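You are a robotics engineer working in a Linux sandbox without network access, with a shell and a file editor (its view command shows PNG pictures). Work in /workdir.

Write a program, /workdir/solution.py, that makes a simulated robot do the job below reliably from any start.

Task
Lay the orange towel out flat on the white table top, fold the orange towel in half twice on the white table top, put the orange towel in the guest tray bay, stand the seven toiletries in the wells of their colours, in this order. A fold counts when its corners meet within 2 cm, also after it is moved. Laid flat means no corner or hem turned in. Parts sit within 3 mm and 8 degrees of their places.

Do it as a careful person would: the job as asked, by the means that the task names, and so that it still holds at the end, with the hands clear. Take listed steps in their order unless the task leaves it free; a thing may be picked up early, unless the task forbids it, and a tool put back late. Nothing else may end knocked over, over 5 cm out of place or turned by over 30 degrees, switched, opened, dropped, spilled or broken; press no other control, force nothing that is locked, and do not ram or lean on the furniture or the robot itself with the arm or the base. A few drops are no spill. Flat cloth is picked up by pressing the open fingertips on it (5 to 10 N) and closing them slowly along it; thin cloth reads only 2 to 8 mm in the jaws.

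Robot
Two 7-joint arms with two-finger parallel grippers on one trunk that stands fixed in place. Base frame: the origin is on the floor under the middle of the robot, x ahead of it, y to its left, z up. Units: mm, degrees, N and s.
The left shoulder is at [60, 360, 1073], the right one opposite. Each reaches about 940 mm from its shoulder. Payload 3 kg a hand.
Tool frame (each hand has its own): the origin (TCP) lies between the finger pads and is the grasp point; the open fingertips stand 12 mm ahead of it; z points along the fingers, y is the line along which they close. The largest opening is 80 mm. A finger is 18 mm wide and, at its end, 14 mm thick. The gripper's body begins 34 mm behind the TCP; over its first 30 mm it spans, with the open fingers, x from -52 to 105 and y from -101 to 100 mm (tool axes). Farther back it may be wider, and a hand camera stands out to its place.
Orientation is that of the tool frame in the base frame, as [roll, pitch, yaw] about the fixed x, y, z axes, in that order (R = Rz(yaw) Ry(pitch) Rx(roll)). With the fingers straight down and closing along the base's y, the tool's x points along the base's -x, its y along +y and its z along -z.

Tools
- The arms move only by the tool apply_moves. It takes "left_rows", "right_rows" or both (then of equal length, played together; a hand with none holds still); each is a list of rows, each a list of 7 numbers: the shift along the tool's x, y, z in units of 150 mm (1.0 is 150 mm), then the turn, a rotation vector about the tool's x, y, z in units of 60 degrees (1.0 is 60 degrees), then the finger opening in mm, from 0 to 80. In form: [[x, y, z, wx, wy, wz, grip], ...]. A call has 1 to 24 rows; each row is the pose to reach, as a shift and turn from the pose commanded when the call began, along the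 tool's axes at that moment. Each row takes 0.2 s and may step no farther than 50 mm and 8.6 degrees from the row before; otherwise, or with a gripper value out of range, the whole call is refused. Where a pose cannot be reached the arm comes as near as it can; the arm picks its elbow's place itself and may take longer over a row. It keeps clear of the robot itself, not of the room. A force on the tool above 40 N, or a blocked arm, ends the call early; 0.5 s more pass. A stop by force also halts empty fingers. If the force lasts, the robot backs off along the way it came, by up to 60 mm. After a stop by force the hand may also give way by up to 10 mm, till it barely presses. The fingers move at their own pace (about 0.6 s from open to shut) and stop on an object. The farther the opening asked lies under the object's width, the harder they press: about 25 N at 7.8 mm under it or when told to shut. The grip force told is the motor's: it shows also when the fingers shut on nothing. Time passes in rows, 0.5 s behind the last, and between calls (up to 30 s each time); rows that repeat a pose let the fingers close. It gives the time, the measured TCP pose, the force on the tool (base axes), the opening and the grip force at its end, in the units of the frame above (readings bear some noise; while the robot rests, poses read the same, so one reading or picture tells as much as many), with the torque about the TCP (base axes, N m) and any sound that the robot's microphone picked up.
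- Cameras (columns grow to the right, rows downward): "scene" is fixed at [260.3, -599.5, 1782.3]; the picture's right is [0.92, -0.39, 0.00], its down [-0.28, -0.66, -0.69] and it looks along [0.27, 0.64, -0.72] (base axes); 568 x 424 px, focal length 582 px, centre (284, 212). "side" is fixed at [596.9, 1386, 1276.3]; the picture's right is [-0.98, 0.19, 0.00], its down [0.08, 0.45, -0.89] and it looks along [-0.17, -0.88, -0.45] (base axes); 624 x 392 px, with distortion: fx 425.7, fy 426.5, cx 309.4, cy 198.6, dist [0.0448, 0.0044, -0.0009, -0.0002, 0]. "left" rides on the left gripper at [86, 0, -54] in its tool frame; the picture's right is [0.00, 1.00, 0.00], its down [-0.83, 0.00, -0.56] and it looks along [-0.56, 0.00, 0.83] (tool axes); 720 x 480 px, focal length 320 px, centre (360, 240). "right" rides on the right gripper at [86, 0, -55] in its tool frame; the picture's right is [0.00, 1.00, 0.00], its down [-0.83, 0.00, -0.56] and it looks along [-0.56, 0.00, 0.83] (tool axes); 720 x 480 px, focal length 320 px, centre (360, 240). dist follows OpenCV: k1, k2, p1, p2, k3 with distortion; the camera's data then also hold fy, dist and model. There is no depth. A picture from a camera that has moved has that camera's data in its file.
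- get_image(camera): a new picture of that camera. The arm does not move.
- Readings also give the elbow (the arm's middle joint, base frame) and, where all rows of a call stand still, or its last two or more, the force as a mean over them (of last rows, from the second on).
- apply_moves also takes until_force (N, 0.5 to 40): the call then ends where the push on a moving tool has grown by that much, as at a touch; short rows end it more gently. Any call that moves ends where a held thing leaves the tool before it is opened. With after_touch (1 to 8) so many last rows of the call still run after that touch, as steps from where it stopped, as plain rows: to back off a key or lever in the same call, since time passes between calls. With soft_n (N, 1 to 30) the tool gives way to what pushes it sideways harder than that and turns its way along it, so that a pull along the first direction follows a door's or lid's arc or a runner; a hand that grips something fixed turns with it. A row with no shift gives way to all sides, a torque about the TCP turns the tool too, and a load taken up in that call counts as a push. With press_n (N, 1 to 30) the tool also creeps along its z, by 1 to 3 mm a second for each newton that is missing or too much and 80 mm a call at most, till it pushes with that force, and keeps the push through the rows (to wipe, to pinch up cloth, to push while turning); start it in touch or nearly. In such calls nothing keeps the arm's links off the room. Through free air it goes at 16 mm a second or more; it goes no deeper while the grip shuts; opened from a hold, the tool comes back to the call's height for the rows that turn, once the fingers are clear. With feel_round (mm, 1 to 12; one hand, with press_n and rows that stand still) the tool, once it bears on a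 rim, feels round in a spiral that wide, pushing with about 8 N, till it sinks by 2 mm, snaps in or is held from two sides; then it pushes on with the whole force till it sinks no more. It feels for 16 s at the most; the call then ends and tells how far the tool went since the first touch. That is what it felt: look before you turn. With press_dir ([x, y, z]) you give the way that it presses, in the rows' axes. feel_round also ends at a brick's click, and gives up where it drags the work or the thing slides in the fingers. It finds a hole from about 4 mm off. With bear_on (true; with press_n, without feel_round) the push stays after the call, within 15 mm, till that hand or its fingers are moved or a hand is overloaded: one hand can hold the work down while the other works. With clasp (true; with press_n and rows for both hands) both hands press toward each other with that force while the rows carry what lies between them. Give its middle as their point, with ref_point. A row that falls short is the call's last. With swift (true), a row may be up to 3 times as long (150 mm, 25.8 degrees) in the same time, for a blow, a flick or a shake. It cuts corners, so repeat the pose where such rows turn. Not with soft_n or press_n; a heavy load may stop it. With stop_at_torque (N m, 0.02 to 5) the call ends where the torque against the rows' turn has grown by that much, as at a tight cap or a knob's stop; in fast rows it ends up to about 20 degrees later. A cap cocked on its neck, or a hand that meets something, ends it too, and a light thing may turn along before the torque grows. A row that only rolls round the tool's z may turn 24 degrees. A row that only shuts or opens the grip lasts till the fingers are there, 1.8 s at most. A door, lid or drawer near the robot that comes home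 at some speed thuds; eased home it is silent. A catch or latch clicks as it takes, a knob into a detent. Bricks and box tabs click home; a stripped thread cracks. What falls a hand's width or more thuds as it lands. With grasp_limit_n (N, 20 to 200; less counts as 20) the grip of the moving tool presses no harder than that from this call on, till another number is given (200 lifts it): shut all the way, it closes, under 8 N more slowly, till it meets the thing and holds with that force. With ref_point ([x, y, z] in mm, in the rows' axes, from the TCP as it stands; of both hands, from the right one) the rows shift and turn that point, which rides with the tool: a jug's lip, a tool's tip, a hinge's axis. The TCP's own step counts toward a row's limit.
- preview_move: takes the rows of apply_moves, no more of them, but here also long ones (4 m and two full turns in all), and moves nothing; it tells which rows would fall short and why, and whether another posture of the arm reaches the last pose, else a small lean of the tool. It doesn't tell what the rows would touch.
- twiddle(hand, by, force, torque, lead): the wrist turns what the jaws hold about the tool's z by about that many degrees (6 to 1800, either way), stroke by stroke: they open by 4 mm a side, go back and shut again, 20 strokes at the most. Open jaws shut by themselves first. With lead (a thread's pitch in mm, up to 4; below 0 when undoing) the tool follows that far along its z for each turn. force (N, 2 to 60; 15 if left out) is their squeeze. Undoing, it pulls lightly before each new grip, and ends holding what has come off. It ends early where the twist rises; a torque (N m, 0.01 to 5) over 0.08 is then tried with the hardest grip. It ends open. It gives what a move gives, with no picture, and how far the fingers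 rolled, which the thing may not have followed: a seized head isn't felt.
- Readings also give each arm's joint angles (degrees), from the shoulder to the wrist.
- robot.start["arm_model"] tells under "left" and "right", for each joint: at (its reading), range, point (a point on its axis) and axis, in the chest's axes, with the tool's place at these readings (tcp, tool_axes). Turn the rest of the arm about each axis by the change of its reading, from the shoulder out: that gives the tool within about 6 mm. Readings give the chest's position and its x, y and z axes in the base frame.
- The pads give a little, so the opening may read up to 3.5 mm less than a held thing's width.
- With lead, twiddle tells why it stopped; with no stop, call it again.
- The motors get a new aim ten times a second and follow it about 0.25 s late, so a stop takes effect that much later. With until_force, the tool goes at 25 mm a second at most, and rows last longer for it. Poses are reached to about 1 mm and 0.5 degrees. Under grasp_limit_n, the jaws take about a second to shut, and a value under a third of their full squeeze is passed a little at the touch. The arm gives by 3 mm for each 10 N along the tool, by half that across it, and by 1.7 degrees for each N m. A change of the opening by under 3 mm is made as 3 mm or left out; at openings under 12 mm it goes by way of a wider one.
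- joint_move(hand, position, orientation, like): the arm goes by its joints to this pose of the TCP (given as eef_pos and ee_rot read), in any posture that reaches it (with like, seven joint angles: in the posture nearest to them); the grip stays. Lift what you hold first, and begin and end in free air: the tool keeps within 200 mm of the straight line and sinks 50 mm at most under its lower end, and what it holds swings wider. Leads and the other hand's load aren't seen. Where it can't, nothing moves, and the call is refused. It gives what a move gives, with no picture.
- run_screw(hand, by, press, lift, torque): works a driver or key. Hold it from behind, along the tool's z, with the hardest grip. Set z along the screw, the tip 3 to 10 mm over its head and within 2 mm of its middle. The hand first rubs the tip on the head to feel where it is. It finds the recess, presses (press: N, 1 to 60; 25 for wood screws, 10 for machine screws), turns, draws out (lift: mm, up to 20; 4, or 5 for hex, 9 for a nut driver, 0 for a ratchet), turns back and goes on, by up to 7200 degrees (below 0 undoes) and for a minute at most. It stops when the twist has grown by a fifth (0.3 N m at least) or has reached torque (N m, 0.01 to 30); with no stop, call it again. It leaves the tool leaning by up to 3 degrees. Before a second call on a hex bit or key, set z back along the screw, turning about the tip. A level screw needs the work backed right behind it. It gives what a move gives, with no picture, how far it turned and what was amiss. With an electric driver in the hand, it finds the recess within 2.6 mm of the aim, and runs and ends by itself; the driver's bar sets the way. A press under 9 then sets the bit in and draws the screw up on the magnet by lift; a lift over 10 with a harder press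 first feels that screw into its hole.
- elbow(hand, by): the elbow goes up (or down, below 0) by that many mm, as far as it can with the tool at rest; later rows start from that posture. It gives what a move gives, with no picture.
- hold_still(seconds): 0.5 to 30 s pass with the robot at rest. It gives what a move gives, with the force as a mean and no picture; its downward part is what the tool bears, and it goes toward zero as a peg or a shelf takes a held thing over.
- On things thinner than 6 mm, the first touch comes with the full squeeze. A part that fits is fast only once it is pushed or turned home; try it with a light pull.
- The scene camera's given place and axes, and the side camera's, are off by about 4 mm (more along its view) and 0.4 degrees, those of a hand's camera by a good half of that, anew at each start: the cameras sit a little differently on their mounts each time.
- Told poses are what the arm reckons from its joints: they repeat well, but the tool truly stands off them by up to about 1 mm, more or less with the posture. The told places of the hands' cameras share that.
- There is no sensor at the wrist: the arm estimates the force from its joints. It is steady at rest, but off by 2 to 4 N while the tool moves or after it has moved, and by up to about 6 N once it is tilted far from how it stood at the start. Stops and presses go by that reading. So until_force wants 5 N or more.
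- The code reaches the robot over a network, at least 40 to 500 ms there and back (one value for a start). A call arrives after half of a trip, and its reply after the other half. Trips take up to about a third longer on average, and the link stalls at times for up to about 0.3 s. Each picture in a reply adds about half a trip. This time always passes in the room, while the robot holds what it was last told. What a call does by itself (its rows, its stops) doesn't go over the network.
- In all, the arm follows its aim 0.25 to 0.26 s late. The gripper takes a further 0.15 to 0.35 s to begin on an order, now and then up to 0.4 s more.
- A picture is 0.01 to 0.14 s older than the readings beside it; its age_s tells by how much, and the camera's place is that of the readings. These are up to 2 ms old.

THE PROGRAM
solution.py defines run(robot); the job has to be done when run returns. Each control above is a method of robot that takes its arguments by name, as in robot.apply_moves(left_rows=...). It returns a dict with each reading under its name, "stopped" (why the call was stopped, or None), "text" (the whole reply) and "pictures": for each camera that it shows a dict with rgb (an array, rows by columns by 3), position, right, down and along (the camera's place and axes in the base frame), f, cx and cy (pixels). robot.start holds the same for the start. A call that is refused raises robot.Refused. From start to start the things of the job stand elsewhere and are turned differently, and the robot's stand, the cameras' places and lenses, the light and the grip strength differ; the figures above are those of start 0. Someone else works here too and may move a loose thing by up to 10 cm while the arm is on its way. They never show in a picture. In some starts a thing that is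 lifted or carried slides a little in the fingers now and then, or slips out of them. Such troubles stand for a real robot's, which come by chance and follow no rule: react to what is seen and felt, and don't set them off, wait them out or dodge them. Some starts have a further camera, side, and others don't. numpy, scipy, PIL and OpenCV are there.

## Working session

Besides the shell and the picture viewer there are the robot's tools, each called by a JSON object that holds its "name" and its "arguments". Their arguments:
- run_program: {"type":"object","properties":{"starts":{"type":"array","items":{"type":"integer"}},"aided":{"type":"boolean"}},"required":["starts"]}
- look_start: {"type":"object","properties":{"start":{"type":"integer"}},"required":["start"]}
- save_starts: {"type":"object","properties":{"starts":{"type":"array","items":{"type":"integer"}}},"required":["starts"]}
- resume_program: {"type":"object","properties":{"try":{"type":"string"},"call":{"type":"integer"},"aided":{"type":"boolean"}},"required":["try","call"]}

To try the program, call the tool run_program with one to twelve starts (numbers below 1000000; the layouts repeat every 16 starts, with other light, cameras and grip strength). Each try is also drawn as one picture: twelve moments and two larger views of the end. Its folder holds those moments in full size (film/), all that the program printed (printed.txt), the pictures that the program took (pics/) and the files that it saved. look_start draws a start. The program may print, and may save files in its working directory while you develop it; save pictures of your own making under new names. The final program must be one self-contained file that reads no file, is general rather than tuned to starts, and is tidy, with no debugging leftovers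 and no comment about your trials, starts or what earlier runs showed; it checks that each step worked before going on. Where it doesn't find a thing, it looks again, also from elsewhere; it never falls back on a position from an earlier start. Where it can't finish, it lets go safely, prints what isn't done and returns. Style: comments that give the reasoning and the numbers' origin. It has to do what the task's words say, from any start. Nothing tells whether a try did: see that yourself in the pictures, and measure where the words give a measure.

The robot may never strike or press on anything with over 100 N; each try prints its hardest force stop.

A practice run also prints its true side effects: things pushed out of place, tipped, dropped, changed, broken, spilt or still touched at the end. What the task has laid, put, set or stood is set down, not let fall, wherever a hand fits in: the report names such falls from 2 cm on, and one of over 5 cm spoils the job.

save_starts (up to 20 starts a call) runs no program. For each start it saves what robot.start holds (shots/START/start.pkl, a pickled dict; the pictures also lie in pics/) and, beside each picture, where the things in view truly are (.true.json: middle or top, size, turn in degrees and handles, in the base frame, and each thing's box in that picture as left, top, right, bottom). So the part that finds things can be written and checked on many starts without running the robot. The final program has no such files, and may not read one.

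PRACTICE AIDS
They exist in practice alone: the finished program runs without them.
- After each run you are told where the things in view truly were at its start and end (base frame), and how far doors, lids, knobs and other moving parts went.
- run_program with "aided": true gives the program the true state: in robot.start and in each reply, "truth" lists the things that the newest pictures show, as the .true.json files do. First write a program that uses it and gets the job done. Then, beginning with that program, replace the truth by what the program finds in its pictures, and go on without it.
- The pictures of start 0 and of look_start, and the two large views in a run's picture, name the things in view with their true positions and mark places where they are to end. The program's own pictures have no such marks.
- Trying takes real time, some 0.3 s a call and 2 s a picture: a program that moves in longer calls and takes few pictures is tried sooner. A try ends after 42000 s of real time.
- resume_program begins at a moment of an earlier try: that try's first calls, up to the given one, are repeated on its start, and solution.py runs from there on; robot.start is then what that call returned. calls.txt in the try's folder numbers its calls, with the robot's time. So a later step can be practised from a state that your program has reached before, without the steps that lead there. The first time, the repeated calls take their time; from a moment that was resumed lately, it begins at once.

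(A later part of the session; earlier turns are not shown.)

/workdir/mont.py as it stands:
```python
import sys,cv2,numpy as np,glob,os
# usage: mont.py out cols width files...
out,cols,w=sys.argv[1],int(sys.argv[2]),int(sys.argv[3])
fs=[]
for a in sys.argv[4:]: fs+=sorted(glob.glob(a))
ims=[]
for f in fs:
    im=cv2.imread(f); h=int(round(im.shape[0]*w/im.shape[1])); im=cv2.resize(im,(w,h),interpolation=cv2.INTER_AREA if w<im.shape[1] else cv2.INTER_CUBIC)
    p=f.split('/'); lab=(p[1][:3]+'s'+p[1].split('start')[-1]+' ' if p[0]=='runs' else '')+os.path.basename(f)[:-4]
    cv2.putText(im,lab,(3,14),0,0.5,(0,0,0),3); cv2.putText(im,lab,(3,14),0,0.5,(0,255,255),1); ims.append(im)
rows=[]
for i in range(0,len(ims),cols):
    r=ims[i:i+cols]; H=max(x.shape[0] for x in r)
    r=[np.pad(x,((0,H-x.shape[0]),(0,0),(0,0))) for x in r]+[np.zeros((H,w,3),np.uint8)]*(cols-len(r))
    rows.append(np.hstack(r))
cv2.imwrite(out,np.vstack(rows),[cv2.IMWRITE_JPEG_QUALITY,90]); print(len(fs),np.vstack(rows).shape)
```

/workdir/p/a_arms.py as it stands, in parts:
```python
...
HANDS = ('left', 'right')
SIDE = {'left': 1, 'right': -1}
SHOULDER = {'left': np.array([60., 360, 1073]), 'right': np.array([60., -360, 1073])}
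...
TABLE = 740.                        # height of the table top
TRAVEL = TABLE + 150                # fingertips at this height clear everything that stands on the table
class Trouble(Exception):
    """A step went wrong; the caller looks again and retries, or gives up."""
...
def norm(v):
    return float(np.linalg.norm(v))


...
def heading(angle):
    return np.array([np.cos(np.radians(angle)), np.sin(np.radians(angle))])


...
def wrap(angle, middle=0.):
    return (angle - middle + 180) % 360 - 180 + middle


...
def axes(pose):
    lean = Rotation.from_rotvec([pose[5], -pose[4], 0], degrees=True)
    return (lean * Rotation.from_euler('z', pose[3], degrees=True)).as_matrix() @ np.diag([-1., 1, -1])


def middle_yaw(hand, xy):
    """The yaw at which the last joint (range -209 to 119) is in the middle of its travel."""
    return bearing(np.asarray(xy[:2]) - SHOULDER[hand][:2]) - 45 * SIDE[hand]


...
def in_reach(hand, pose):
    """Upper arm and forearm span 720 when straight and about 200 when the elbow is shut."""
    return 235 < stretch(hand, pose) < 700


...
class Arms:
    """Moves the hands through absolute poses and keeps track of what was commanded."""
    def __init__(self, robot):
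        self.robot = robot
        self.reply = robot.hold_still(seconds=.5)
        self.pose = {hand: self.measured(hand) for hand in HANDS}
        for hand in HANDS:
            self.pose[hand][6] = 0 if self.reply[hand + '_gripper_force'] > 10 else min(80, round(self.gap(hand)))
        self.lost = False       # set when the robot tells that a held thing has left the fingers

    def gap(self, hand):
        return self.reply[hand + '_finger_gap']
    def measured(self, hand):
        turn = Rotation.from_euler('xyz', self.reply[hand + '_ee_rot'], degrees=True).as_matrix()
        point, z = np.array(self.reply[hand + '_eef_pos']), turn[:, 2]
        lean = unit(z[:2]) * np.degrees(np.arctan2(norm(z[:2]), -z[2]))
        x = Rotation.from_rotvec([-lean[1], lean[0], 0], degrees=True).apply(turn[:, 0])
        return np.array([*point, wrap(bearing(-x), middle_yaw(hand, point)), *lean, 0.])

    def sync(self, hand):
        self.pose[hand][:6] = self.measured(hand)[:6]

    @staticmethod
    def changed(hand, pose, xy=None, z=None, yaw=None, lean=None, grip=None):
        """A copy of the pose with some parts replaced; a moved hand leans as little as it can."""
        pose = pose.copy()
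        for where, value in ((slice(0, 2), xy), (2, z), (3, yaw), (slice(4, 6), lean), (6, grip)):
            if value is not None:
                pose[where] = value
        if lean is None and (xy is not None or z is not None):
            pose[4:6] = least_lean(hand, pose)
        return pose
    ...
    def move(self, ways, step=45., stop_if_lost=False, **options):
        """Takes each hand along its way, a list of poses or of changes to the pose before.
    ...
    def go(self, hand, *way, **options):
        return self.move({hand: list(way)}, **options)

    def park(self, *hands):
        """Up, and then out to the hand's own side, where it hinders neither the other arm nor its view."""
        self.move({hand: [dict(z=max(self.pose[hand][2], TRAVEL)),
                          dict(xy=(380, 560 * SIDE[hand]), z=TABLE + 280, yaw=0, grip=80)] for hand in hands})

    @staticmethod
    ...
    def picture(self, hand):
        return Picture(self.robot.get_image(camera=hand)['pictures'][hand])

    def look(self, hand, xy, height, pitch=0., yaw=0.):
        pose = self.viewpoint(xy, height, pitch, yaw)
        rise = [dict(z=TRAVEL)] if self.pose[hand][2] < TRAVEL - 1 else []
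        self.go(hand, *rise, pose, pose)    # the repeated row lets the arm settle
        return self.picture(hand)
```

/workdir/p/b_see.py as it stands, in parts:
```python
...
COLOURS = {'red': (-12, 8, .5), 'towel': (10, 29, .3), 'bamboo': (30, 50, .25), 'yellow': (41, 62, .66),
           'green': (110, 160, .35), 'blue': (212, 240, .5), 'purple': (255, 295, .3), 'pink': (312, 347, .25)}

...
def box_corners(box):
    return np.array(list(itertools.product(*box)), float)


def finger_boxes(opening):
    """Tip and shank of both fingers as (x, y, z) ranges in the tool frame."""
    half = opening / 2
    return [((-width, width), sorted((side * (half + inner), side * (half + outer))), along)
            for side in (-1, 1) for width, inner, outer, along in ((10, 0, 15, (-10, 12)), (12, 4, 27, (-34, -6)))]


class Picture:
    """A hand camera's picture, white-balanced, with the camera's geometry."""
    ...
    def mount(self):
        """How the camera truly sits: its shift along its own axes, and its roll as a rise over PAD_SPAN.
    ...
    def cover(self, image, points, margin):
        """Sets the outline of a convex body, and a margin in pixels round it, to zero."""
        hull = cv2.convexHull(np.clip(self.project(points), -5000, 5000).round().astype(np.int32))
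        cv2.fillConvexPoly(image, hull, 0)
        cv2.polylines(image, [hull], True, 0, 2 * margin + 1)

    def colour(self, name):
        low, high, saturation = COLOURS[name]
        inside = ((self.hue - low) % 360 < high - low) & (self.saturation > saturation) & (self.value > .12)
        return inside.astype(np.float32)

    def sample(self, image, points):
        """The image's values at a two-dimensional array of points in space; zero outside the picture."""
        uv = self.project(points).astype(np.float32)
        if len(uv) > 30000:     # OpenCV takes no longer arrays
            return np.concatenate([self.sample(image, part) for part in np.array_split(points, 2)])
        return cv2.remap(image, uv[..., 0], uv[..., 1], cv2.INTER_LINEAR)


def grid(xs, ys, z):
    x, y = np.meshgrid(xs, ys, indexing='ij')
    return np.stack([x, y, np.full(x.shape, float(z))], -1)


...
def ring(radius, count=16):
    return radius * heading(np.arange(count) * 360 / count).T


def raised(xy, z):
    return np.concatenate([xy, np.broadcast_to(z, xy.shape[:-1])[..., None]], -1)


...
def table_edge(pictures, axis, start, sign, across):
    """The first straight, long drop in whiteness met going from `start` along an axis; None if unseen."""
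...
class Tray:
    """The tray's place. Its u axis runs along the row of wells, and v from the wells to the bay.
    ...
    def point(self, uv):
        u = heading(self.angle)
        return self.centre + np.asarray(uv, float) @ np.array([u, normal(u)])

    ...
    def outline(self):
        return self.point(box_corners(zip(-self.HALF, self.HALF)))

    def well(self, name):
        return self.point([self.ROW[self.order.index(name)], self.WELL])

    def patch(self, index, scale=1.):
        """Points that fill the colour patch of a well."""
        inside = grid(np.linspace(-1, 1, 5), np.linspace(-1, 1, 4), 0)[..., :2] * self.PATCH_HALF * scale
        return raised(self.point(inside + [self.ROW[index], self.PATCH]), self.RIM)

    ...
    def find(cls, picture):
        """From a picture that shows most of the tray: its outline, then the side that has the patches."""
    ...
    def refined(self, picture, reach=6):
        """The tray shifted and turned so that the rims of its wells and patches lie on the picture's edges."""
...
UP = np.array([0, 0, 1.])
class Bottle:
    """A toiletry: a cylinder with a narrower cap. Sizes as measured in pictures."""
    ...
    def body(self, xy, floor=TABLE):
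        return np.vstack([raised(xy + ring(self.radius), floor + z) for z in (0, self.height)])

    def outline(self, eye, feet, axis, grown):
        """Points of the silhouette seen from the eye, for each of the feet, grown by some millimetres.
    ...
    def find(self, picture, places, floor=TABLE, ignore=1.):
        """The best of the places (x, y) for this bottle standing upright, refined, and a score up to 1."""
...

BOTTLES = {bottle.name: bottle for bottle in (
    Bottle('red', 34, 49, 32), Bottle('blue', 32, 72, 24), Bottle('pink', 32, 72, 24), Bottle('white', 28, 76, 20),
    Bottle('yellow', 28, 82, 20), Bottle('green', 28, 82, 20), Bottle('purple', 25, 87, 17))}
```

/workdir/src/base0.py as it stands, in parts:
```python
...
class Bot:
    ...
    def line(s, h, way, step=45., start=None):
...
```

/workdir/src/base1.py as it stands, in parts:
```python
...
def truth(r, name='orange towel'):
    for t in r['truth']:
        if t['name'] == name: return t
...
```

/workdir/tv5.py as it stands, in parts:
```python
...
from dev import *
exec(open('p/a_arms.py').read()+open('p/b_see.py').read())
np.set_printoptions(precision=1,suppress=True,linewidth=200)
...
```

```bash
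cd /workdir && python3 - <<'E'
s=open('p/b_see.py').read()
a=s.index('BOTTLES = {')
s=s[:a]+'''BOTTLES = {bottle.name: bottle for bottle in (
    Bottle('red', 34, 48, 32), Bottle('blue', 32, 71, 23), Bottle('pink', 32, 71, 23), Bottle('white', 28, 74, 20),
    Bottle('yellow', 28, 81, 19), Bottle('green', 28, 81, 19), Bottle('purple', 25, 86, 17))}

'''
s=s.replace("""'green': (110, 160, .35), 'blue': (212, 240, .5), 'purple': (255, 295, .3), 'pink': (312, 347, .25)}""",
"""'green': (110, 160, .35), 'pale blue': (185, 225, .13), 'blue': (212, 240, .5),
           'purple': (255, 295, .3), 'pink': (312, 347, .25)}""")
s=s.replace('''        return np.vstack([raised(xy + ring(self.radius), floor + z) for z in (0, self.height)])
''','''        """Points all over the surface of the bottle standing at xy."""
        levels = [(self.radius, z) for z in np.linspace(0, self.shoulder + 2, 7)]
        levels += [(radius, self.height + 3) for radius in (self.cap, self.cap / 3)]
        return np.vstack([raised(xy + ring(radius, 12), floor + z) for radius, z in levels])
''')
open('p/b_see.py','w').write(s)
s=open('p/a_arms.py').read()
s=s.replace('''        self.lost = False       # set when the robot tells that a held thing has left the fingers
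''','''        self.lost = False       # set when the robot tells that a held thing has left the fingers
        self.mount = {}         # each hand camera's mounting error, found in its first picture
''')
s=s.replace('''        return Picture(self.robot.get_image(camera=hand)['pictures'][hand])
''','''        shot = self.robot.get_image(camera=hand)['pictures'][hand]
        if hand not in self.mount and self.gap(hand) > 79:
            self.mount[hand] = Picture(shot).mount()
        return Picture(shot, self.gap(hand), self.mount.get(hand, np.zeros(4)))
''')
s=s.replace('''        self.go(hand, *rise, pose, pose)    # the repeated row lets the arm settle
''','''        self.make_room(hand, xy)
        self.go(hand, *rise, pose, pose)    # the repeated row lets the arm settle
''')
s=s.replace('''    @staticmethod
    def viewpoint(''','''    def make_room(self, hand, xy):
        """Parks the other hand if it is empty and near the place where this one is going."""
        other = HANDS[hand == 'left']
        if self.pose[other][6] > 10 and SIDE[other] * (self.pose[other][1] - xy[1]) < 450:
            self.park(other)

    @staticmethod
    def viewpoint(''')
s=s.replace('''        self.move({hand: [dict(z=max(self.pose[hand][2], TRAVEL)),
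                          dict(xy=(380, 560 * SIDE[hand]), z=TABLE + 280, yaw=0, grip=80)] for hand in hands})
''','''        spots = {hand: np.array([340., 680 * SIDE[hand]]) for hand in hands}
        ways = {hand: [dict(z=max(self.pose[hand][2], TRAVEL), lean=self.pose[hand][4:6]),
                       dict(xy=spot, z=TABLE + 280, yaw=0, grip=80)]
                for hand, spot in spots.items() if norm(self.pose[hand][:2] - spot) > 10}
        if ways:
            self.move(ways)
''')
open('p/a_arms.py','w').write(s)
E
cat > p/c_room.py <<'E'

# ---------------------------------------------------------------- the room

# The hand behind its fingers as boxes in the tool frame: body, the box on its back, camera, wrist.
HAND_BOXES = [((-32, 32), (-102, 102), (-105, -34)), ((-53, -30), (-40, 40), (-100, -34)),
              ((30, 120), (-24, 24), (-100, -40)), ((-55, 55), (-55, 55), (-270, -100))]
WALL_FITTINGS = 75.     # how far the rail and the hand towel on it stand out from the wall


class Room:
    """What is known of the table, the tray and the bottles, kept up to date from the pictures."""

    def __init__(self, arms):
        self.arms = arms
        self.loose = {}         # name -> (x, y) of the bottles that stand on the table
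        self.seated = set()     # names of the bottles that are in their wells
        self.tray = self.near = self.far = self.left = self.right = None
        self.bare_wall = np.array([])       # values of y at which nothing hangs on the wall

    def survey(self):
        """Finds the tray, the table's edges and the bottles."""
        arms, pictures = self.arms, []
        for x, y, height in ((420, 280, 480), (480, 200, 520), (400, 480, 520)):
            arms.move({hand: [arms.viewpoint((x, y * SIDE[hand]), height, 12)] * 2 for hand in HANDS})
            pictures += [arms.picture(hand) for hand in HANDS]
            self.tray = next(filter(None, map(Tray.find, pictures)), None)
            if self.tray is None:
                continue
            # The search for each edge starts on the table, just outside the tray.
            low, high = self.tray.outline().min(0), self.tray.outline().max(0)
            self.near = table_edge(pictures, 0, self.tray.centre[0], -1, (high[1] + 30, high[1] + 600))
            self.left = table_edge(pictures, 1, high[1] + 50, 1, (low[0], high[0] + 200))
            self.right = table_edge(pictures, 1, low[1] - 25, -1, (low[0], high[0] + 200))
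            if None not in (self.near, self.left, self.right):
                break
        else:
            raise Trouble('the tray or the edges of the table were not found')
        pictures += self.scan()
        self.far = table_edge(pictures, 0, high[0] + 50, 1, (self.right + 30, self.left - 30))
        if self.far is None:
            raise Trouble('the far edge of the table was not found')
        # The hand towel hangs down to about the bottles' caps; where it isn't seen to be absent, it counts as there.
        ys = np.arange(self.right - 100, self.left + 100, 10.)
        strip = grid(ys, TABLE + np.arange(100, 160., 10), self.far - WALL_FITTINGS + 10)[..., [2, 0, 1]]
        seen = sum(p.sample(p.clear, strip).sum(1) for p in pictures)
        blue = sum(p.sample(p.clear * p.colour('pale blue'), strip).sum(1) for p in pictures)
        self.bare_wall = ys[ndimage.binary_erosion((seen > 1.5) & (blue < .25 * seen), iterations=3)]

    def scan(self, wanted=tuple(BOTTLES)):
        """Looks along the table, and from more places while a wanted bottle is missing. Returns the pictures."""
        arms, pictures, scores = self.arms, [], {}
        x = min(self.near + 215, 560)
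        views = [(x, self.right + along, 330, 35) for along in (170, 390, 610)]
        views += [(x - 60, self.right + along, 420, 12) for along in (500, 200, 850)]
        views += [(x + 50, self.right + along, 300, 30) for along in (800, 500, 280, 80)]
        for count, (x, y, height, pitch) in enumerate(views):
            if count >= 3 and all(name in scores or name in self.seated for name in wanted):
                break
            pictures.append(arms.look('right' if y < 60 else 'left', (x, y), height, pitch))
            for name, (xy, score) in self.sightings(pictures[-1]).items():
                if score > scores.get(name, 0):
                    self.loose[name], scores[name] = xy, score
        self.loose = {name: self.loose[name] for name in scores}
        return pictures

    def places(self):
        """Where a bottle could stand on the table."""
        far = self.far or self.near + 700
        places = grid(np.arange(self.near + 10, far - 10, 3.), np.arange(self.right + 10, self.left - 10, 3.), 0)
        places = places[..., :2].reshape(-1, 2)
        return places[np.any(np.abs(self.tray.local(places)) > Tray.HALF + 5, axis=1)]

    def sightings(self, picture, without=None):
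        """Name -> (place, score) of the bottles that the picture clearly shows standing on the table."""
        places, found = self.places(), {}
        ignore = np.ones_like(picture.clear)
        for index in range(7):
            picture.cover(ignore, self.tray.patch(index, 1.2).reshape(-1, 3), 1)
        for name in self.seated:
            picture.cover(ignore, BOTTLES[name].body(self.tray.well(name), Tray.FLOOR), 2)
        # White comes last, when the white labels of the others are accounted for.
        for name in sorted(BOTTLES.keys() - self.seated - {without}, key=lambda name: name == 'white'):
            xy, score = BOTTLES[name].find(picture, places, ignore=ignore)
            if score > (.72 if name == 'white' else .45):
                found[name] = xy, score
                picture.cover(ignore, BOTTLES[name].body(xy)[12:60], 0) if False else None
        return found

    def update(self, picture, without=None):
        """Takes over the bottles' places from a picture; returns the names of those it shows."""
        found = self.sightings(picture, without)
        self.loose.update({name: xy for name, (xy, _) in found.items()})
        return set(found)

    def obstacles(self, without=None):
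        """Points on all the bottles but one."""
        bodies = [BOTTLES[name].body(xy) for name, xy in self.loose.items() if name != without]
        bodies += [BOTTLES[name].body(self.tray.well(name), Tray.FLOOR) for name in self.seated]
        return np.vstack(bodies + [np.zeros((1, 3))])

    def clearance(self, pose, obstacles):
        """The least distance of the hand from the obstacles, the wall and, but for the fingers, table and tray."""
        turn, boxes = axes(pose), np.array(HAND_BOXES + finger_boxes(pose[6]), float)
        local = ((obstacles - pose[:3]) @ turn)[:, None]
        outside = np.maximum(boxes[..., 0] - local, local - boxes[..., 1])
        gap = np.min(np.linalg.norm(np.maximum(outside, 0), axis=-1) + np.minimum(outside.max(-1), 0))
        corners = np.vstack([box_corners(box) for box in boxes]) @ turn.T + pose[:3]
        x, y, z = corners.T
        bare = np.abs(y[:, None] - np.append(self.bare_wall, np.inf)).min(1) < 6
        fitted = (z > TABLE + 280) | (z > TABLE + 75) & ~bare
        over_tray = np.all(np.abs(self.tray.local(corners[:, :2])) < Tray.HALF + 25, axis=1)
        height = (z - np.where(over_tray, Tray.RIM, TABLE))[:8 * len(HAND_BOXES)]
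        return min(gap, np.min(self.far - 8 - x - fitted * (WALL_FITTINGS - 8)), height.min())

E
python3 - <<'E'
s=open('/workdir/p/c_room.py').read()
s=s.replace('''        # White comes last, when the white labels of the others are accounted for.
        for name in sorted(BOTTLES.keys() - self.seated - {without}, key=lambda name: name == 'white'):
            xy, score = BOTTLES[name].find(picture, places, ignore=ignore)
            if score > (.72 if name == 'white' else .45):
                found[name] = xy, score
                picture.cover(ignore, BOTTLES[name].body(xy)[12:60], 0) if False else None
        return found
''','''        for name in BOTTLES.keys() - self.seated - {without}:
            xy, score = BOTTLES[name].find(picture, places, ignore=ignore)
            if score > (.72 if name == 'white' else .45):
                found[name] = xy, score
        return found
''')
open('/workdir/p/c_room.py','w').write(s)
E
cat > p/e_bottles.py <<'E'

# ---------------------------------------------------------------- standing the bottles in their wells

def lifted(pose, by, grip=None):
    pose = pose + by * np.eye(7)[2]
    pose[6] = pose[6] if grip is None else grip
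    return pose


class Stocker:
    """Stands the toiletries in their wells."""

    def __init__(self, room):
        self.room, self.arms = room, room.arms

    @staticmethod
    def hold_height(bottle):
        """The pads take the body just under its shoulder; the pot so high that they clear the tray's rim."""
        return max(bottle.shoulder - 6 if bottle.shoulder < bottle.height else 0, 39)

    def best_pose(self, hand, point, pitch, opening, obstacles, margin):
        """(cost, pose) of the best turn about the upright for a hand pitched about its closing line."""
        best = np.inf, None
        for yaw in 10 * np.round(middle_yaw(hand, point) / 10) + np.arange(-150, 151, 10.):
            pose = np.array([*point, yaw, *(pitch * heading(yaw)), opening])
            if not (in_reach(hand, pose) and in_reach(hand, lifted(pose, 70))):
                continue
            room = min(self.room.clearance(lifted(pose, by), obstacles) for by in (0, 30))
            # Prefer room to spare, and the camera on the robot's side, where it sees best.
            cost = 3 * max(margin - room, 0) + abs(wrap(yaw)) / 30
            if room > 2 and cost < best[0]:
                best = cost, pose
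        return best

    def plan(self, name):
        """(cost, hand, pose that takes the bottle, pose that stands it in its well), or None."""
        room, bottle = self.room, BOTTLES[name]
        obstacles, height, best = room.obstacles(without=name), self.hold_height(bottle), None
        for pitch in (0, 12, -15, 22, -25, 30, -35, -45, -55):
            for hand in HANDS:
                cost = abs(pitch) / 2
                if best and best[0] < cost:
                    return best
                take = self.best_pose(hand, raised(room.loose[name], TABLE + height), pitch,
                                      2 * bottle.radius + 20, obstacles, 15)
                if take[1] is None:
                    continue
                put = self.best_pose(hand, raised(room.tray.well(name), Tray.FLOOR + height), pitch,
                                     2 * bottle.radius + 10, obstacles, 8)
                cost += take[0] + put[0] + abs(take[1][1] - SHOULDER[hand][1]) / 100
                if put[1] is not None and (best is None or cost < best[0]):
                    best = cost, hand, take[1], put[1]
        return best

    def travel(self, hand, pose, z=TRAVEL):
        """Up, across and down to a pose, drawing back from the wall while the hand turns."""
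        arms, start = self.arms, self.arms.pose[hand]
        arms.make_room(hand, pose)
        way = [lifted(p, max(z - p[2], 0), pose[6]) for p in (start, start, pose, pose)]
        way[0][6] = start[6]
        for p in way[1:3]:
            p[0] = min(p[0], self.room.far - 230)
        arms.go(hand, *way, pose, pose)

    def take(self, name):
        """Grasps the bottle. Returns the hand and the pose that stands it in its well."""
        arms, room, bottle = self.arms, self.room, BOTTLES[name]
        for _ in range(4):
            plan = self.plan(name)
            if plan is None:
                raise Trouble(f'no clear way to grasp the {name} bottle')
            _, hand, take, put = plan
            self.travel(hand, lifted(take, max(bottle.height, 70) + 45 + TABLE - take[2], 80))
            if name not in room.update(arms.picture(hand)):
                raise Trouble(f'the {name} bottle is not where it was')
            moved = norm(room.loose[name] - take[:2])
            take[:2] = room.loose[name]
            if moved < 12 and room.clearance(take, room.obstacles(without=name)) > 1:
                break
        else:
            raise Trouble(f'the {name} bottle keeps moving')
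        above = arms.pose[hand][2] - take[2]
        arms.go(hand, lifted(take, above), lifted(take, above), lifted(take, 25), lifted(take, 6), take, step=25)
        arms.go(hand, dict(grip=0))
        if abs(arms.gap(hand) - 2 * bottle.radius + 1.5) > 4:
            arms.go(hand, take, lifted(take, above), step=25)
            raise Trouble(f'the fingers missed the {name} bottle')
        del room.loose[name]
        return hand, put

    def insert(self, hand, name, put):
        """Lowers the held bottle into its well, feeling for it if the foot meets the rim."""
        arms, depth = self.arms, Tray.RIM - Tray.FLOOR
        put = lifted(put, 0, 0)
        self.travel(hand, lifted(put, depth + 12), put[2] + 105)
        tray = self.room.tray.refined(arms.picture(hand))
        log('tray', tray.match, tray.well(name) - self.room.tray.well(name))
        put[:2] = tray.well(name)
        arms.go(hand, lifted(put, depth + 6), lifted(put, depth + 6))
        arms.go(hand, lifted(put, -4), step=8, until_force=6)
        short = arms.measured(hand)[2] - put[2]
        log('short', short)
        if short > 5:
            down = [float(v) for v in axes(arms.pose[hand]).T @ -UP]
            arms.go(hand, {}, {}, press_n=8, press_dir=down, feel_round=5)
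            short = arms.measured(hand)[2] - put[2]
            log('felt', short, arms.measured(hand)[:2] - put[:2], arms.reply['text'][:300])
        if short > 5:
            raise Trouble(f'the {name} bottle did not go into its well')
        here = arms.pose[hand].copy()
        arms.go(hand, lifted(here, 1), lifted(here, 1, 2 * BOTTLES[name].radius + 10))
        arms.go(hand, dict(), lifted(arms.pose[hand], 30), lifted(arms.pose[hand], 90), step=30)
        self.room.seated.add(name)

    def run(self):
        for name in BOTTLES:
            hand, put = self.take(name)
            self.insert(hand, name, put)

E
cat > p/t_dev.py <<'E'

# ---- development only
import time, traceback
np.set_printoptions(precision=1, suppress=True, linewidth=250)
LOG = open('log.txt', 'w')
def log(*a): print(*[round(x, 2) if isinstance(x, float) else x for x in a], file=LOG, flush=True)
class Spy:
    def __init__(s, robot): s.r = robot; s.n = 0; s.truth = {t['name']: t for t in robot.start.get('truth', [])}; s.Refused = robot.Refused; s.start = robot.start
    def __getattr__(s, name):
        def call(**k):
            t = time.time(); r = getattr(s.r, name)(**k); s.n += 1
            hs = [h for h in HANDS if h + '_rows' in k or k.get('hand') == h]
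            o = [f'[{s.n}] {name[:5]} {time.time() - t:.0f}s t={r.get("time")}', {a: b for a, b in k.items() if 'rows' not in a and 'dir' not in a} or '']
            for h in hs: o += [h[0].upper(), np.array(r[h + '_eef_pos']), np.array(r[h + '_ee_rot']).round(), 'F', np.array(r[h + '_ft_force']), 'gap', r[h + '_finger_gap'], np.round(r[h + '_joint angles']).astype(int)]
            log(*o, r.get('stopped') or '')
            for t in r.get('truth', []):
                old = s.truth.get(t['name']); s.truth[t['name']] = t
                if t['name'] == 'orange towel':
                    if old is None or old['own_corners'] != t['own_corners']: log('     TRUTH', np.array(t['own_corners']).astype(int).tolist(), t['lies_open'], t['top_z'])
                elif old and 'centre' in t and 'towel' not in t['name'] and norm(np.subtract(old['centre'], t['centre'])) > 1.5: log('     TRUTH', t['name'], t['centre'], t.get('tilt'))
            return r
        return call
def report(room):
    T = room.arms.robot.truth
    log('edges', room.near, room.far, room.right, room.left, 'tray', room.tray.centre, room.tray.angle, 'bare', room.bare_wall[[0, -1]] if len(room.bare_wall) else None, room.bare_wall[np.nonzero(np.diff(room.bare_wall) > 11)[0][:, None] + [0, 1]])
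    for n, xy in room.loose.items():
        t = [v for k, v in T.items() if k.startswith(n) and 'table' not in k]
        log('   ', n, xy, xy - t[0]['centre'][:2] if t else '')
E
cat > p/t_bottles.py <<'E'
def run(robot):
    arms = Arms(Spy(robot)); room = Room(arms)
    try:
        room.survey(); report(room)
        Stocker(room).run()
        arms.look('right', room.tray.point([0, -118]), 330)
    except Exception as e:
        log(traceback.format_exc()); print('FAIL', repr(e))
E
cat p/a_arms.py p/b_see.py p/c_room.py p/e_bottles.py p/t_dev.py p/t_bottles.py > solution.py; python3 -c "import solution"; rm -f log.txt
```

```text
(no output)
```

{"name": "run_program", "arguments": {"starts": [32,37,38], "aided": true}}

```text
start 32: the program ran to its end; ended at 51 s after 28 calls; force stops 0; side effects: none; picture: runs/025_start32/film.png
truly, at the start (base frame, mm): orange towel middle [484.0, 465.0, 763.0], its own corners [[431.0, 429.0, 743.0], [515.0, 356.0, 743.0], [553.0, 605.0, 744.0], [407.0, 439.0, 764.0]], 25% lying open; white table top top [565.0, 340.0, 740.0], turned -90.0 degrees; guest tray bay top [440.0, 82.0, 746.0], turned -90.0 degrees; green shampoo miniature middle [745.0, 290.0, 782.0], turned -40.0 degrees; yellow conditioner miniature middle [667.0, 104.0, 782.0], turned -113.0 degrees; blue shower gel miniature middle [775.0, 357.0, 777.0], turned -121.0 degrees; pink body lotion miniature middle [739.0, -56.0, 777.0], turned 66.0 degrees; purple bath foam miniature middle [757.0, 182.0, 785.0], turned 69.0 degrees; white hand wash miniature middle [750.0, 8.0, 779.0], turned 64.0 degrees; red face cream pot middle [652.0, -20.0, 765.0], turned -83.0 degrees
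truly, at the end (base frame, mm): orange towel middle [484.0, 465.0, 763.0], its own corners [[431.0, 429.0, 743.0], [515.0, 356.0, 743.0], [553.0, 605.0, 744.0], [407.0, 439.0, 764.0]], 25% lying open; white table top top [565.0, 340.0, 740.0], turned -90.0 degrees; guest tray bay top [440.0, 82.0, 746.0], turned -90.0 degrees; green shampoo miniature middle [745.0, 290.0, 782.0], turned -40.0 degrees; yellow conditioner miniature middle [667.0, 104.0, 782.0], turned -113.0 degrees; blue shower gel miniature middle [775.0, 357.0, 777.0], turned -121.0 degrees; pink body lotion miniature middle [739.0, -56.0, 777.0], turned 66.0 degrees; purple bath foam miniature middle [757.0, 182.0, 785.0], turned 69.0 degrees; white hand wash miniature middle [750.0, 8.0, 779.0], turned 64.0 degrees; red face cream pot middle [304.0, -68.0, 771.0], turned -101.0 degrees; bamboo guest tray middle [440.0, 50.0, 753.0], turned -90.0 degrees
FAIL Trouble('no clear way to grasp the blue bottle')

start 37: the program ran to its end; ended at 16 s after 11 calls; force stops 0; side effects: none; picture: runs/025_start37/film.png
truly, at the start (base frame, mm): orange towel middle [497.0, 103.0, 764.0], its own corners [[428.0, 78.0, 743.0], [514.0, -4.0, 743.0], [567.0, 233.0, 743.0], [391.0, 95.0, 743.0]], 24% lying open; white table top top [565.0, 40.0, 740.0], turned -90.0 degrees; guest tray bay top [440.0, -218.0, 746.0], turned -90.0 degrees; green shampoo miniature middle [753.0, -338.0, 782.0], turned -30.0 degrees; yellow conditioner miniature middle [803.0, -104.0, 782.0], turned -153.0 degrees; blue shower gel miniature middle [732.0, 40.0, 777.0], turned 66.0 degrees; pink body lotion miniature middle [702.0, -224.0, 777.0], turned -154.0 degrees; purple bath foam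 miniature middle [773.0, -182.0, 785.0], turned -51.0 degrees; white hand wash miniature middle [596.0, -59.0, 779.0], turned -47.0 degrees; red face cream pot middle [818.0, -257.0, 765.0], turned 159.0 degrees; bamboo guest tray middle [440.0, -250.0, 753.0], turned -90.0 degrees; hand towel middle [832.0, -6.0, 965.0], its own corners [[837.0, -146.0, 828.0], [844.0, 134.0, 835.0], [824.0, 126.0, 853.0], [824.0, -144.0, 859.0]], 8% lying open
truly, at the end (base frame, mm): orange towel middle [497.0, 103.0, 764.0], its own corners [[428.0, 78.0, 743.0], [514.0, -4.0, 743.0], [567.0, 233.0, 743.0], [391.0, 95.0, 743.0]], 24% lying open; white table top top [565.0, 40.0, 740.0], turned -90.0 degrees; guest tray bay top [440.0, -218.0, 746.0], turned -90.0 degrees; green shampoo miniature middle [753.0, -338.0, 782.0], turned -30.0 degrees; yellow conditioner miniature middle [803.0, -104.0, 782.0], turned -153.0 degrees; blue shower gel miniature middle [732.0, 40.0, 777.0], turned 66.0 degrees; pink body lotion miniature middle [702.0, -224.0, 777.0], turned -154.0 degrees; purple bath foam miniature middle [773.0, -182.0, 785.0], turned -51.0 degrees; white hand wash miniature middle [596.0, -59.0, 779.0], turned -47.0 degrees; red face cream pot middle [818.0, -257.0, 765.0], turned 159.0 degrees; hand towel middle [832.0, -6.0, 965.0], its own corners [[837.0, -146.0, 828.0], [844.0, 134.0, 835.0], [824.0, 126.0, 853.0], [824.0, -144.0, 859.0]], 8% lying open; folded pyjama top middle [487.0, 793.0, 771.0], turned -89.0 degrees; folded pyjama top middle [490.0, 797.0, 750.0], turned -91.0 degrees; bamboo guest tray middle [440.0, -250.0, 753.0], turned -90.0 degrees
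FAIL Trouble('no clear way to grasp the red bottle')

start 38: the program ran to its end; ended at 95 s after 41 calls; force stops 0; side effects: gt body lotion is still touched; picture: runs/025_start38/film.png
truly, at the start (base frame, mm): orange towel middle [567.0, 155.0, 758.0], its own corners [[503.0, 119.0, 743.0], [579.0, 35.0, 743.0], [664.0, 288.0, 744.0], [428.0, 244.0, 744.0]], 32% lying open; white table top top [665.0, -60.0, 740.0], turned -90.0 degrees; guest tray bay top [540.0, -318.0, 746.0], turned -90.0 degrees; green shampoo miniature middle [929.0, -421.0, 782.0], turned -33.0 degrees; yellow conditioner miniature middle [826.0, -351.0, 782.0], turned 142.0 degrees; blue shower gel miniature middle [820.0, -219.0, 777.0], turned -80.0 degrees; pink body lotion miniature middle [745.0, -366.0, 777.0], turned 168.0 degrees; purple bath foam miniature middle [738.0, -484.0, 785.0], turned -38.0 degrees; white hand wash miniature middle [706.0, -134.0, 779.0], turned -15.0 degrees; red face cream pot middle [831.0, -423.0, 765.0], turned 140.0 degrees; bamboo guest tray middle [540.0, -350.0, 753.0], turned -90.0 degrees
truly, at the end (base frame, mm): orange towel middle [567.0, 155.0, 758.0], its own corners [[503.0, 119.0, 743.0], [579.0, 35.0, 743.0], [664.0, 288.0, 744.0], [428.0, 244.0, 744.0]], 32% lying open; white table top top [665.0, -60.0, 740.0], turned -90.0 degrees; guest tray bay top [538.0, -318.0, 746.0], turned -90.0 degrees; green shampoo miniature middle [929.0, -421.0, 782.0], turned -33.0 degrees; yellow conditioner miniature middle [826.0, -351.0, 782.0], turned 142.0 degrees; blue shower gel miniature middle [582.0, -468.0, 783.0], turned -80.0 degrees; pink body lotion miniature middle [536.0, -466.0, 801.0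], turned 174.0 degrees; purple bath foam miniature middle [738.0, -484.0, 785.0], turned -38.0 degrees; white hand wash miniature middle [706.0, -134.0, 779.0], turned -15.0 degrees; red face cream pot middle [403.0, -468.0, 771.0], turned 110.0 degrees; bamboo guest tray middle [538.0, -350.0, 753.0], turned -90.0 degrees; folded pyjama top middle [587.0, 693.0, 771.0], turned -89.0 degrees; folded pyjama top middle [590.0, 698.0, 750.0], turned -91.0 degrees
FAIL Trouble('the pink bottle did not go into its well')
```

```bash
cd /workdir && for s in 32 37; do grep -A8 "^edges" runs/025_start$s/log.txt; done; grep -vE "^  File|^    [a-zA-Z]|Traceback" runs/025_start38/log.txt | cut -c1-330 | tail -n +11; python3 mont.py v/m.jpg 3 640 runs/025_start38/pics/0[1-9]*_right.png; ls runs/025_start38/pics | grep png | tr '\n' ' '
```

```text
edges 234.68 891.9 -259.75 937.76 tray [439.7  49.5] 0.09 bare [-329.8  750.2] [[110.2 460.2]]
    red [651.5 -24.4] [-0.5 -4.4]
    green [744.3 291.4] [-0.7  1.4]
    purple [759.8 181.6] [ 2.8 -0.4]
    pink [741.5 -58.5] [ 2.5 -2.5]
    white [752.5   2. ] [ 2.5 -6. ]
    yellow [670.1 101.5] [ 3.1 -2.5]
    blue [778.3 356.4] [ 3.3 -0.6]
[18] apply 3s t=30.0  L [ 340.7  679.2 1019.6] [180.   0. 180.] F [ 0.3  1.9 -0.5] gap 80.0 [-40 -18  -9 146  -3  52 -46] 
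edges 236.33 891.35 -558.59 636.44 tray [ 439.3 -249.6] 0.0 bare [-578.6  461.4] [[-188.6  161.4]]
    red [ 819.1 -257.2] [ 1.1 -0.2]
    green [ 754.2 -341.2] [ 1.2 -3.2]
    pink [ 702.7 -226.4] [ 0.7 -2.4]
    yellow [ 805.3 -105.6] [ 2.3 -1.6]
    purple [ 775.  -182.8] [ 2.  -0.8]
    blue [733.   40.3] [1.  0.3]
    white [595.4 -59.1] [-0.6 -0.1]
Traceback (most recent call last):
[10] apply 2s t=16.2  R [ 637.4  -49.2 1017. ] [-180.    1. -180.] F [-1.  -0.6  0.3] gap 79.9 [19 21 11 98 -5 60 31] 
     TRUTH folded pyjama top [587.0, 693.0, 771.0] 0
     TRUTH folded pyjama top [590.0, 698.0, 750.0] 0
[11] get_i 1s t=None {'camera': 'right'} 
     TRUTH folded pyjama top [587.0, 693.0, 771.0] 0
     TRUTH folded pyjama top [590.0, 698.0, 750.0] 0
edges 336.49 991.64 -659.43 537.9 tray [ 539.5 -350.3] 0.06 bare [-679.4  360.6] [[-289.4   60.6]
 [ 140.6  340.6]]
[12] apply 4s t=21.6  R [ 830.7 -424.7  853.9] [ 180.   30. -110.] F [ 0.2 -1.5 -0.3] gap 79.9 [-25  56  22  71  15  51 -92] 
     TRUTH folded pyjama top [587.0, 693.0, 771.0] 0
     TRUTH folded pyjama top [590.0, 698.0, 750.0] 0
[13] get_i 1s t=None {'camera': 'right'} 
     TRUTH folded pyjama top [587.0, 693.0, 771.0] 0
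     TRUTH folded pyjama top [590.0, 698.0, 750.0] 0
[14] apply 2s t=24.6  R [ 831.1 -423.5  778.7] [-180.   30. -110.] F [ 0.8 -1.4  0. ] gap 54.0 [-24  65  21  67  14  48 -94] 
     TRUTH folded pyjama top [587.0, 693.0, 771.0] 0
     TRUTH folded pyjama top [590.0, 698.0, 750.0] 0
[15] apply 2s t=26.4  R [ 831.1 -423.5  778.8] [-180.   30. -110.] F [ 0.8 -1.4 -0.1] gap 32.8 [-24  65  21  67  14  48 -94] 
     TRUTH folded pyjama top [587.0, 693.0, 771.0] 0
     TRUTH folded pyjama top [590.0, 698.0, 750.0] 0
[16] apply 6s t=30.6  R [ 404.8 -468.9  817.2] [ 180.   30. -140.] F [-0.5 -0.7 -1.1] gap 32.8 [ -50    7   31  158   90   22 -147] 
     TRUTH red face cream pot [405.0, -468.0, 803.0] 0
     TRUTH folded pyjama top [587.0, 693.0, 771.0] 0
     TRUTH folded pyjama top [590.0, 698.0, 750.0] 0
[17] get_i 1s t=None {'camera': 'right'} 
     TRUTH folded pyjama top [587.0, 693.0, 771.0] 0
     TRUTH folded pyjama top [590.0, 698.0, 750.0] 0
tray 0.2 [-1.4 -1.1]
[18] apply 2s t=32.1  R [ 403.1 -470.1  810.9] [ 180.   30. -140.] F [ 0.2 -0.7 -1.3] gap 32.8 [ -51    8   31  158   91   22 -149] 
     TRUTH red face cream pot [403.0, -470.0, 797.0] 0
     TRUTH folded pyjama top [587.0, 693.0, 771.0] 0
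     TRUTH folded pyjama top [590.0, 698.0, 750.0] 0
[19] apply 2s t=33.5 {'until_force': 6} R [ 403.6 -469.3  803.3] [ 180.   30. -140.] F [ 0.2 -0.4 -2.1] gap 32.8 [ -50   10   31  157   93   21 -151] stopped in row 3 (right hand): the force on the tool changed by as much as was asked; the commanded pose now lies on the row's line, as far along as the tool got
     TRUTH red face cream pot [404.0, -469.0, 790.0] 0
     TRUTH folded pyjama top [587.0, 693.0, 771.0] 0
     TRUTH folded pyjama top [590.0, 698.0, 750.0] 0
short 18.3
[20] apply 14s t=42.2 {'press_n': 8, 'feel_round': 5} R [ 402.2 -468.6  784.2] [-180.   30. -140.] F [ 0.8 -0.5 -1.7] gap 32.8 [ -49   15   29  155   98   19 -158] stopped in row 2 (right hand): it sank and bears again, or is held from two sides; the commanded pose is now the measured one
     TRUTH red face cream pot [403.0, -468.0, 771.0] 0
     TRUTH bamboo guest tray [538.0, -350.0, 753.0] 0
     TRUTH folded pyjama top [587.0, 693.0, 771.0] 0
     TRUTH folded pyjama top [590.0, 698.0, 750.0] 0
felt -0.8 [-1.4  1.5] time: 42.2
left_eef_pos: [341.7, 679.7, 1019.8]
left_ee_rot: [-180.0, 0.0, 179.9]
left_ft_force: [1.3, -0.5, -0.8]
left_mean force: [0.93, -0.93, -0.78]
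left_torque: [0.09, 0.05, 0.06]
left_finger_gap: 79.9
left_gripper_force: 0.1
left_joint angles: [-1.6, -24.6, -45.8, 144.6, -21.4, 55.0, -32.2]
le
[21] apply 2s t=43.7  R [ 402.5 -468.9  785.2] [-180.   30. -140.] F [ 1.1 -0.8 -1.4] gap 43.9 [ -49   15   29  155   98   19 -158] 
     TRUTH folded pyjama top [587.0, 693.0, 771.0] 0
     TRUTH folded pyjama top [590.0, 698.0, 750.0] 0
[22] apply 1s t=45.2  R [ 402.3 -469.   874.3] [-180.   30. -140.] F [ 0.5 -1.8 -1.5] gap 43.9 [ -49   -9   29  164   77   30 -130] 
     TRUTH folded pyjama top [587.0, 693.0, 771.0] 0
     TRUTH folded pyjama top [590.0, 698.0, 750.0] 0
[23] apply 3s t=49.6  R [ 821.8 -214.1  855.2] [ 180.   -0. -180.] F [ 0.9 -1.3 -0.3] gap 79.9 [  4  58  12  61 -11  62  15] 
     TRUTH folded pyjama top [587.0, 693.0, 771.0] 0
     TRUTH folded pyjama top [590.0, 698.0, 750.0] 0
[24] get_i 1s t=None {'camera': 'right'} 
     TRUTH folded pyjama top [587.0, 693.0, 771.0] 0
     TRUTH folded pyjama top [590.0, 698.0, 750.0] 0
[25] apply 2s t=52.1  R [ 821.9 -218.6  789.8] [ 180.   -0. -180.] F [ 0.6 -0.4  0.4] gap 51.8 [  4  65  11  59 -11  58  15] 
     TRUTH folded pyjama top [587.0, 693.0, 771.0] 0
     TRUTH folded pyjama top [590.0, 698.0, 750.0] 0
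[26] apply 2s t=53.6  R [ 821.8 -218.6  789.6] [ 180.   -0. -180.] F [ 0.9 -0.5  0.2] gap 31.7 [  4  65  11  59 -11  58  15] 
     TRUTH folded pyjama top [587.0, 693.0, 771.0] 0
     TRUTH folded pyjama top [590.0, 698.0, 750.0] 0
[27] apply 6s t=57.5  R [ 584.5 -469.   828.2] [ 180.   -0. -180.] F [-0.5 -1.3 -0.3] gap 31.7 [-19  22   6 130  -5  28  -8] 
     TRUTH blue shower gel miniature [583.0, -469.0, 815.0] 0
     TRUTH folded pyjama top [587.0, 693.0, 771.0] 0
     TRUTH folded pyjama top [590.0, 698.0, 750.0] 0
[28] get_i 1s t=None {'camera': 'right'} 
     TRUTH folded pyjama top [587.0, 693.0, 771.0] 0
     TRUTH folded pyjama top [590.0, 698.0, 750.0] 0
tray 0.55 [-2.   0.2]
[29] apply 2s t=59.0  R [ 582.5 -468.8  822.3] [ 180.   -0. -180.] F [ 1.1 -0.9  0.8] gap 31.7 [-19  23   6 130  -5  28  -8] 
     TRUTH blue shower gel miniature [581.0, -469.0, 810.0] 0
     TRUTH folded pyjama top [587.0, 693.0, 771.0] 0
     TRUTH folded pyjama top [590.0, 698.0, 750.0] 0
[30] apply 3s t=61.1 {'until_force': 6} R [ 583.5 -467.5  795.5] [ 180.    0. -180.] F [ 3.2 -1.6  1.4] gap 31.7 [-19  27   7 129  -8  24  -6] stopped in row 4 (right hand): the force on the tool changed by as much as was asked; the commanded pose now lies on the row's line, as far along as the tool got
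     TRUTH blue shower gel miniature [582.0, -468.0, 783.0] 0
     TRUTH folded pyjama top [587.0, 693.0, 771.0] 0
     TRUTH folded pyjama top [590.0, 698.0, 750.0] 0
short -0.5
[31] apply 2s t=62.6  R [ 582.5 -468.6  796.5] [ 180.    0. -180.] F [ 0.4 -0.8  0. ] gap 41.8 [-20  26   7 130  -8  24  -7] 
     TRUTH folded pyjama top [587.0, 693.0, 771.0] 0
     TRUTH folded pyjama top [590.0, 698.0, 750.0] 0
[32] apply 1s t=64.1  R [ 583.  -468.7  886.1] [ 180.    0. -180.] F [ 1.1 -1.4 -0.9] gap 41.8 [-21  14   9 131  -4  35  -9] 
     TRUTH folded pyjama top [587.0, 693.0, 771.0] 0
     TRUTH folded pyjama top [590.0, 698.0, 750.0] 0
[33] apply 2s t=67.2  R [ 742.3 -361.1  856.3] [ 180.    0. -180.] F [-0.4 -1.  -0.6] gap 79.6 [-8 39 10 96 -8 46  5] 
     TRUTH folded pyjama top [587.0, 693.0, 771.0] 0
     TRUTH folded pyjama top [590.0, 698.0, 750.0] 0
[34] get_i 1s t=None {'camera': 'right'} 
     TRUTH folded pyjama top [587.0, 693.0, 771.0] 0
     TRUTH folded pyjama top [590.0, 698.0, 750.0] 0
[35] apply 2s t=69.8  R [ 746.6 -368.4  789.3] [180.   0. 180.] F [ 0.7 -0.9  0.9] gap 51.5 [-8 46  8 93 -9 41  5] 
     TRUTH folded pyjama top [587.0, 693.0, 771.0] 0
     TRUTH folded pyjama top [590.0, 698.0, 750.0] 0
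[36] apply 2s t=71.5  R [ 746.7 -367.9  789.8] [180.   0. 180.] F [ 0.7 -0.7  0.8] gap 31.7 [-8 46  8 93 -9 41  5] 
     TRUTH pink body lotion miniature [745.0, -368.0, 777.0] 0
     TRUTH folded pyjama top [587.0, 693.0, 771.0] 0
     TRUTH folded pyjama top [590.0, 698.0, 750.0] 0
[37] apply 4s t=75.0  R [ 538.8 -470.3  828.1] [180.   0. 180.] F [ 0.6 -1.6 -1. ] gap 31.7 [-19  17   6 139  -4  24 -10] 
     TRUTH pink body lotion miniature [537.0, -470.0, 815.0] 0
     TRUTH folded pyjama top [587.0, 693.0, 771.0] 0
     TRUTH folded pyjama top [590.0, 698.0, 750.0] 0
[38] get_i 1s t=None {'camera': 'right'} 
     TRUTH folded pyjama top [587.0, 693.0, 771.0] 0
     TRUTH folded pyjama top [590.0, 698.0, 750.0] 0
tray 0.44 [-2.1  0.2]
[39] apply 1s t=76.5  R [ 536.7 -469.8  822. ] [180.   0. 180.] F [ 1.  -0.6 -0.6] gap 31.7 [-21  18   7 139  -6  23  -9] 
     TRUTH pink body lotion miniature [535.0, -470.0, 809.0] 0
     TRUTH folded pyjama top [587.0, 693.0, 771.0] 0
     TRUTH folded pyjama top [590.0, 698.0, 750.0] 0
[40] apply 2s t=77.8 {'until_force': 6} R [ 537.1 -470.1  815.4] [180.   0. 180.] F [ 0.6 -0.5  0.3] gap 31.7 [-21  19   7 139  -6  22  -8] stopped in row 2 (right hand): the force on the tool changed by as much as was asked; the commanded pose now lies on the row's line, as far along as the tool got
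     TRUTH pink body lotion miniature [535.0, -470.0, 803.0] 0
     TRUTH folded pyjama top [587.0, 693.0, 771.0] 0
     TRUTH folded pyjama top [590.0, 698.0, 750.0] 0
short 19.4
[41] apply 28s t=95.1 {'press_n': 8, 'feel_round': 5} R [ 540.3 -465.8  812. ] [-180.   -1. -177.] F [ 0.8 -1.3  5.4] gap 31.7 [-20  20   6 138  -7  24  -9] 
     TRUTH pink body lotion miniature [536.0, -466.0, 801.0] 11
     TRUTH folded pyjama top [587.0, 693.0, 771.0] 0
     TRUTH folded pyjama top [590.0, 698.0, 750.0] 0
felt 16.0 [2.8 2.8] time: 95.1
left_eef_pos: [341.8, 679.7, 1019.7]
left_ee_rot: [-180.0, 0.0, 179.9]
left_ft_force: [1.1, -1.0, -0.9]
left_mean force: [1.63, -1.19, -0.97]
left_torque: [0.03, 0.1, 0.1]
left_finger_gap: 79.9
left_gripper_force: 0.1
left_joint angles: [-1.7, -24.5, -45.7, 144.6, -21.3, 55.0, -32.2]
left
    ~~~~~~~~~~~~~~~~~^^
    ~~~~~~~~~~~^^^^^^^^^^^^^^^^^
<run_path>.Trouble: the pink bottle did not go into its well

7 (1281, 1920, 3)
000_left.png 000_right.png 000_scene.png 000_side.png 003_left.png 004_right.png 007_right.png 009_right.png 013_right.png 016_right.png 021_right.png 030_right.png 035_right.png 042_right.png 048_right.png 
```

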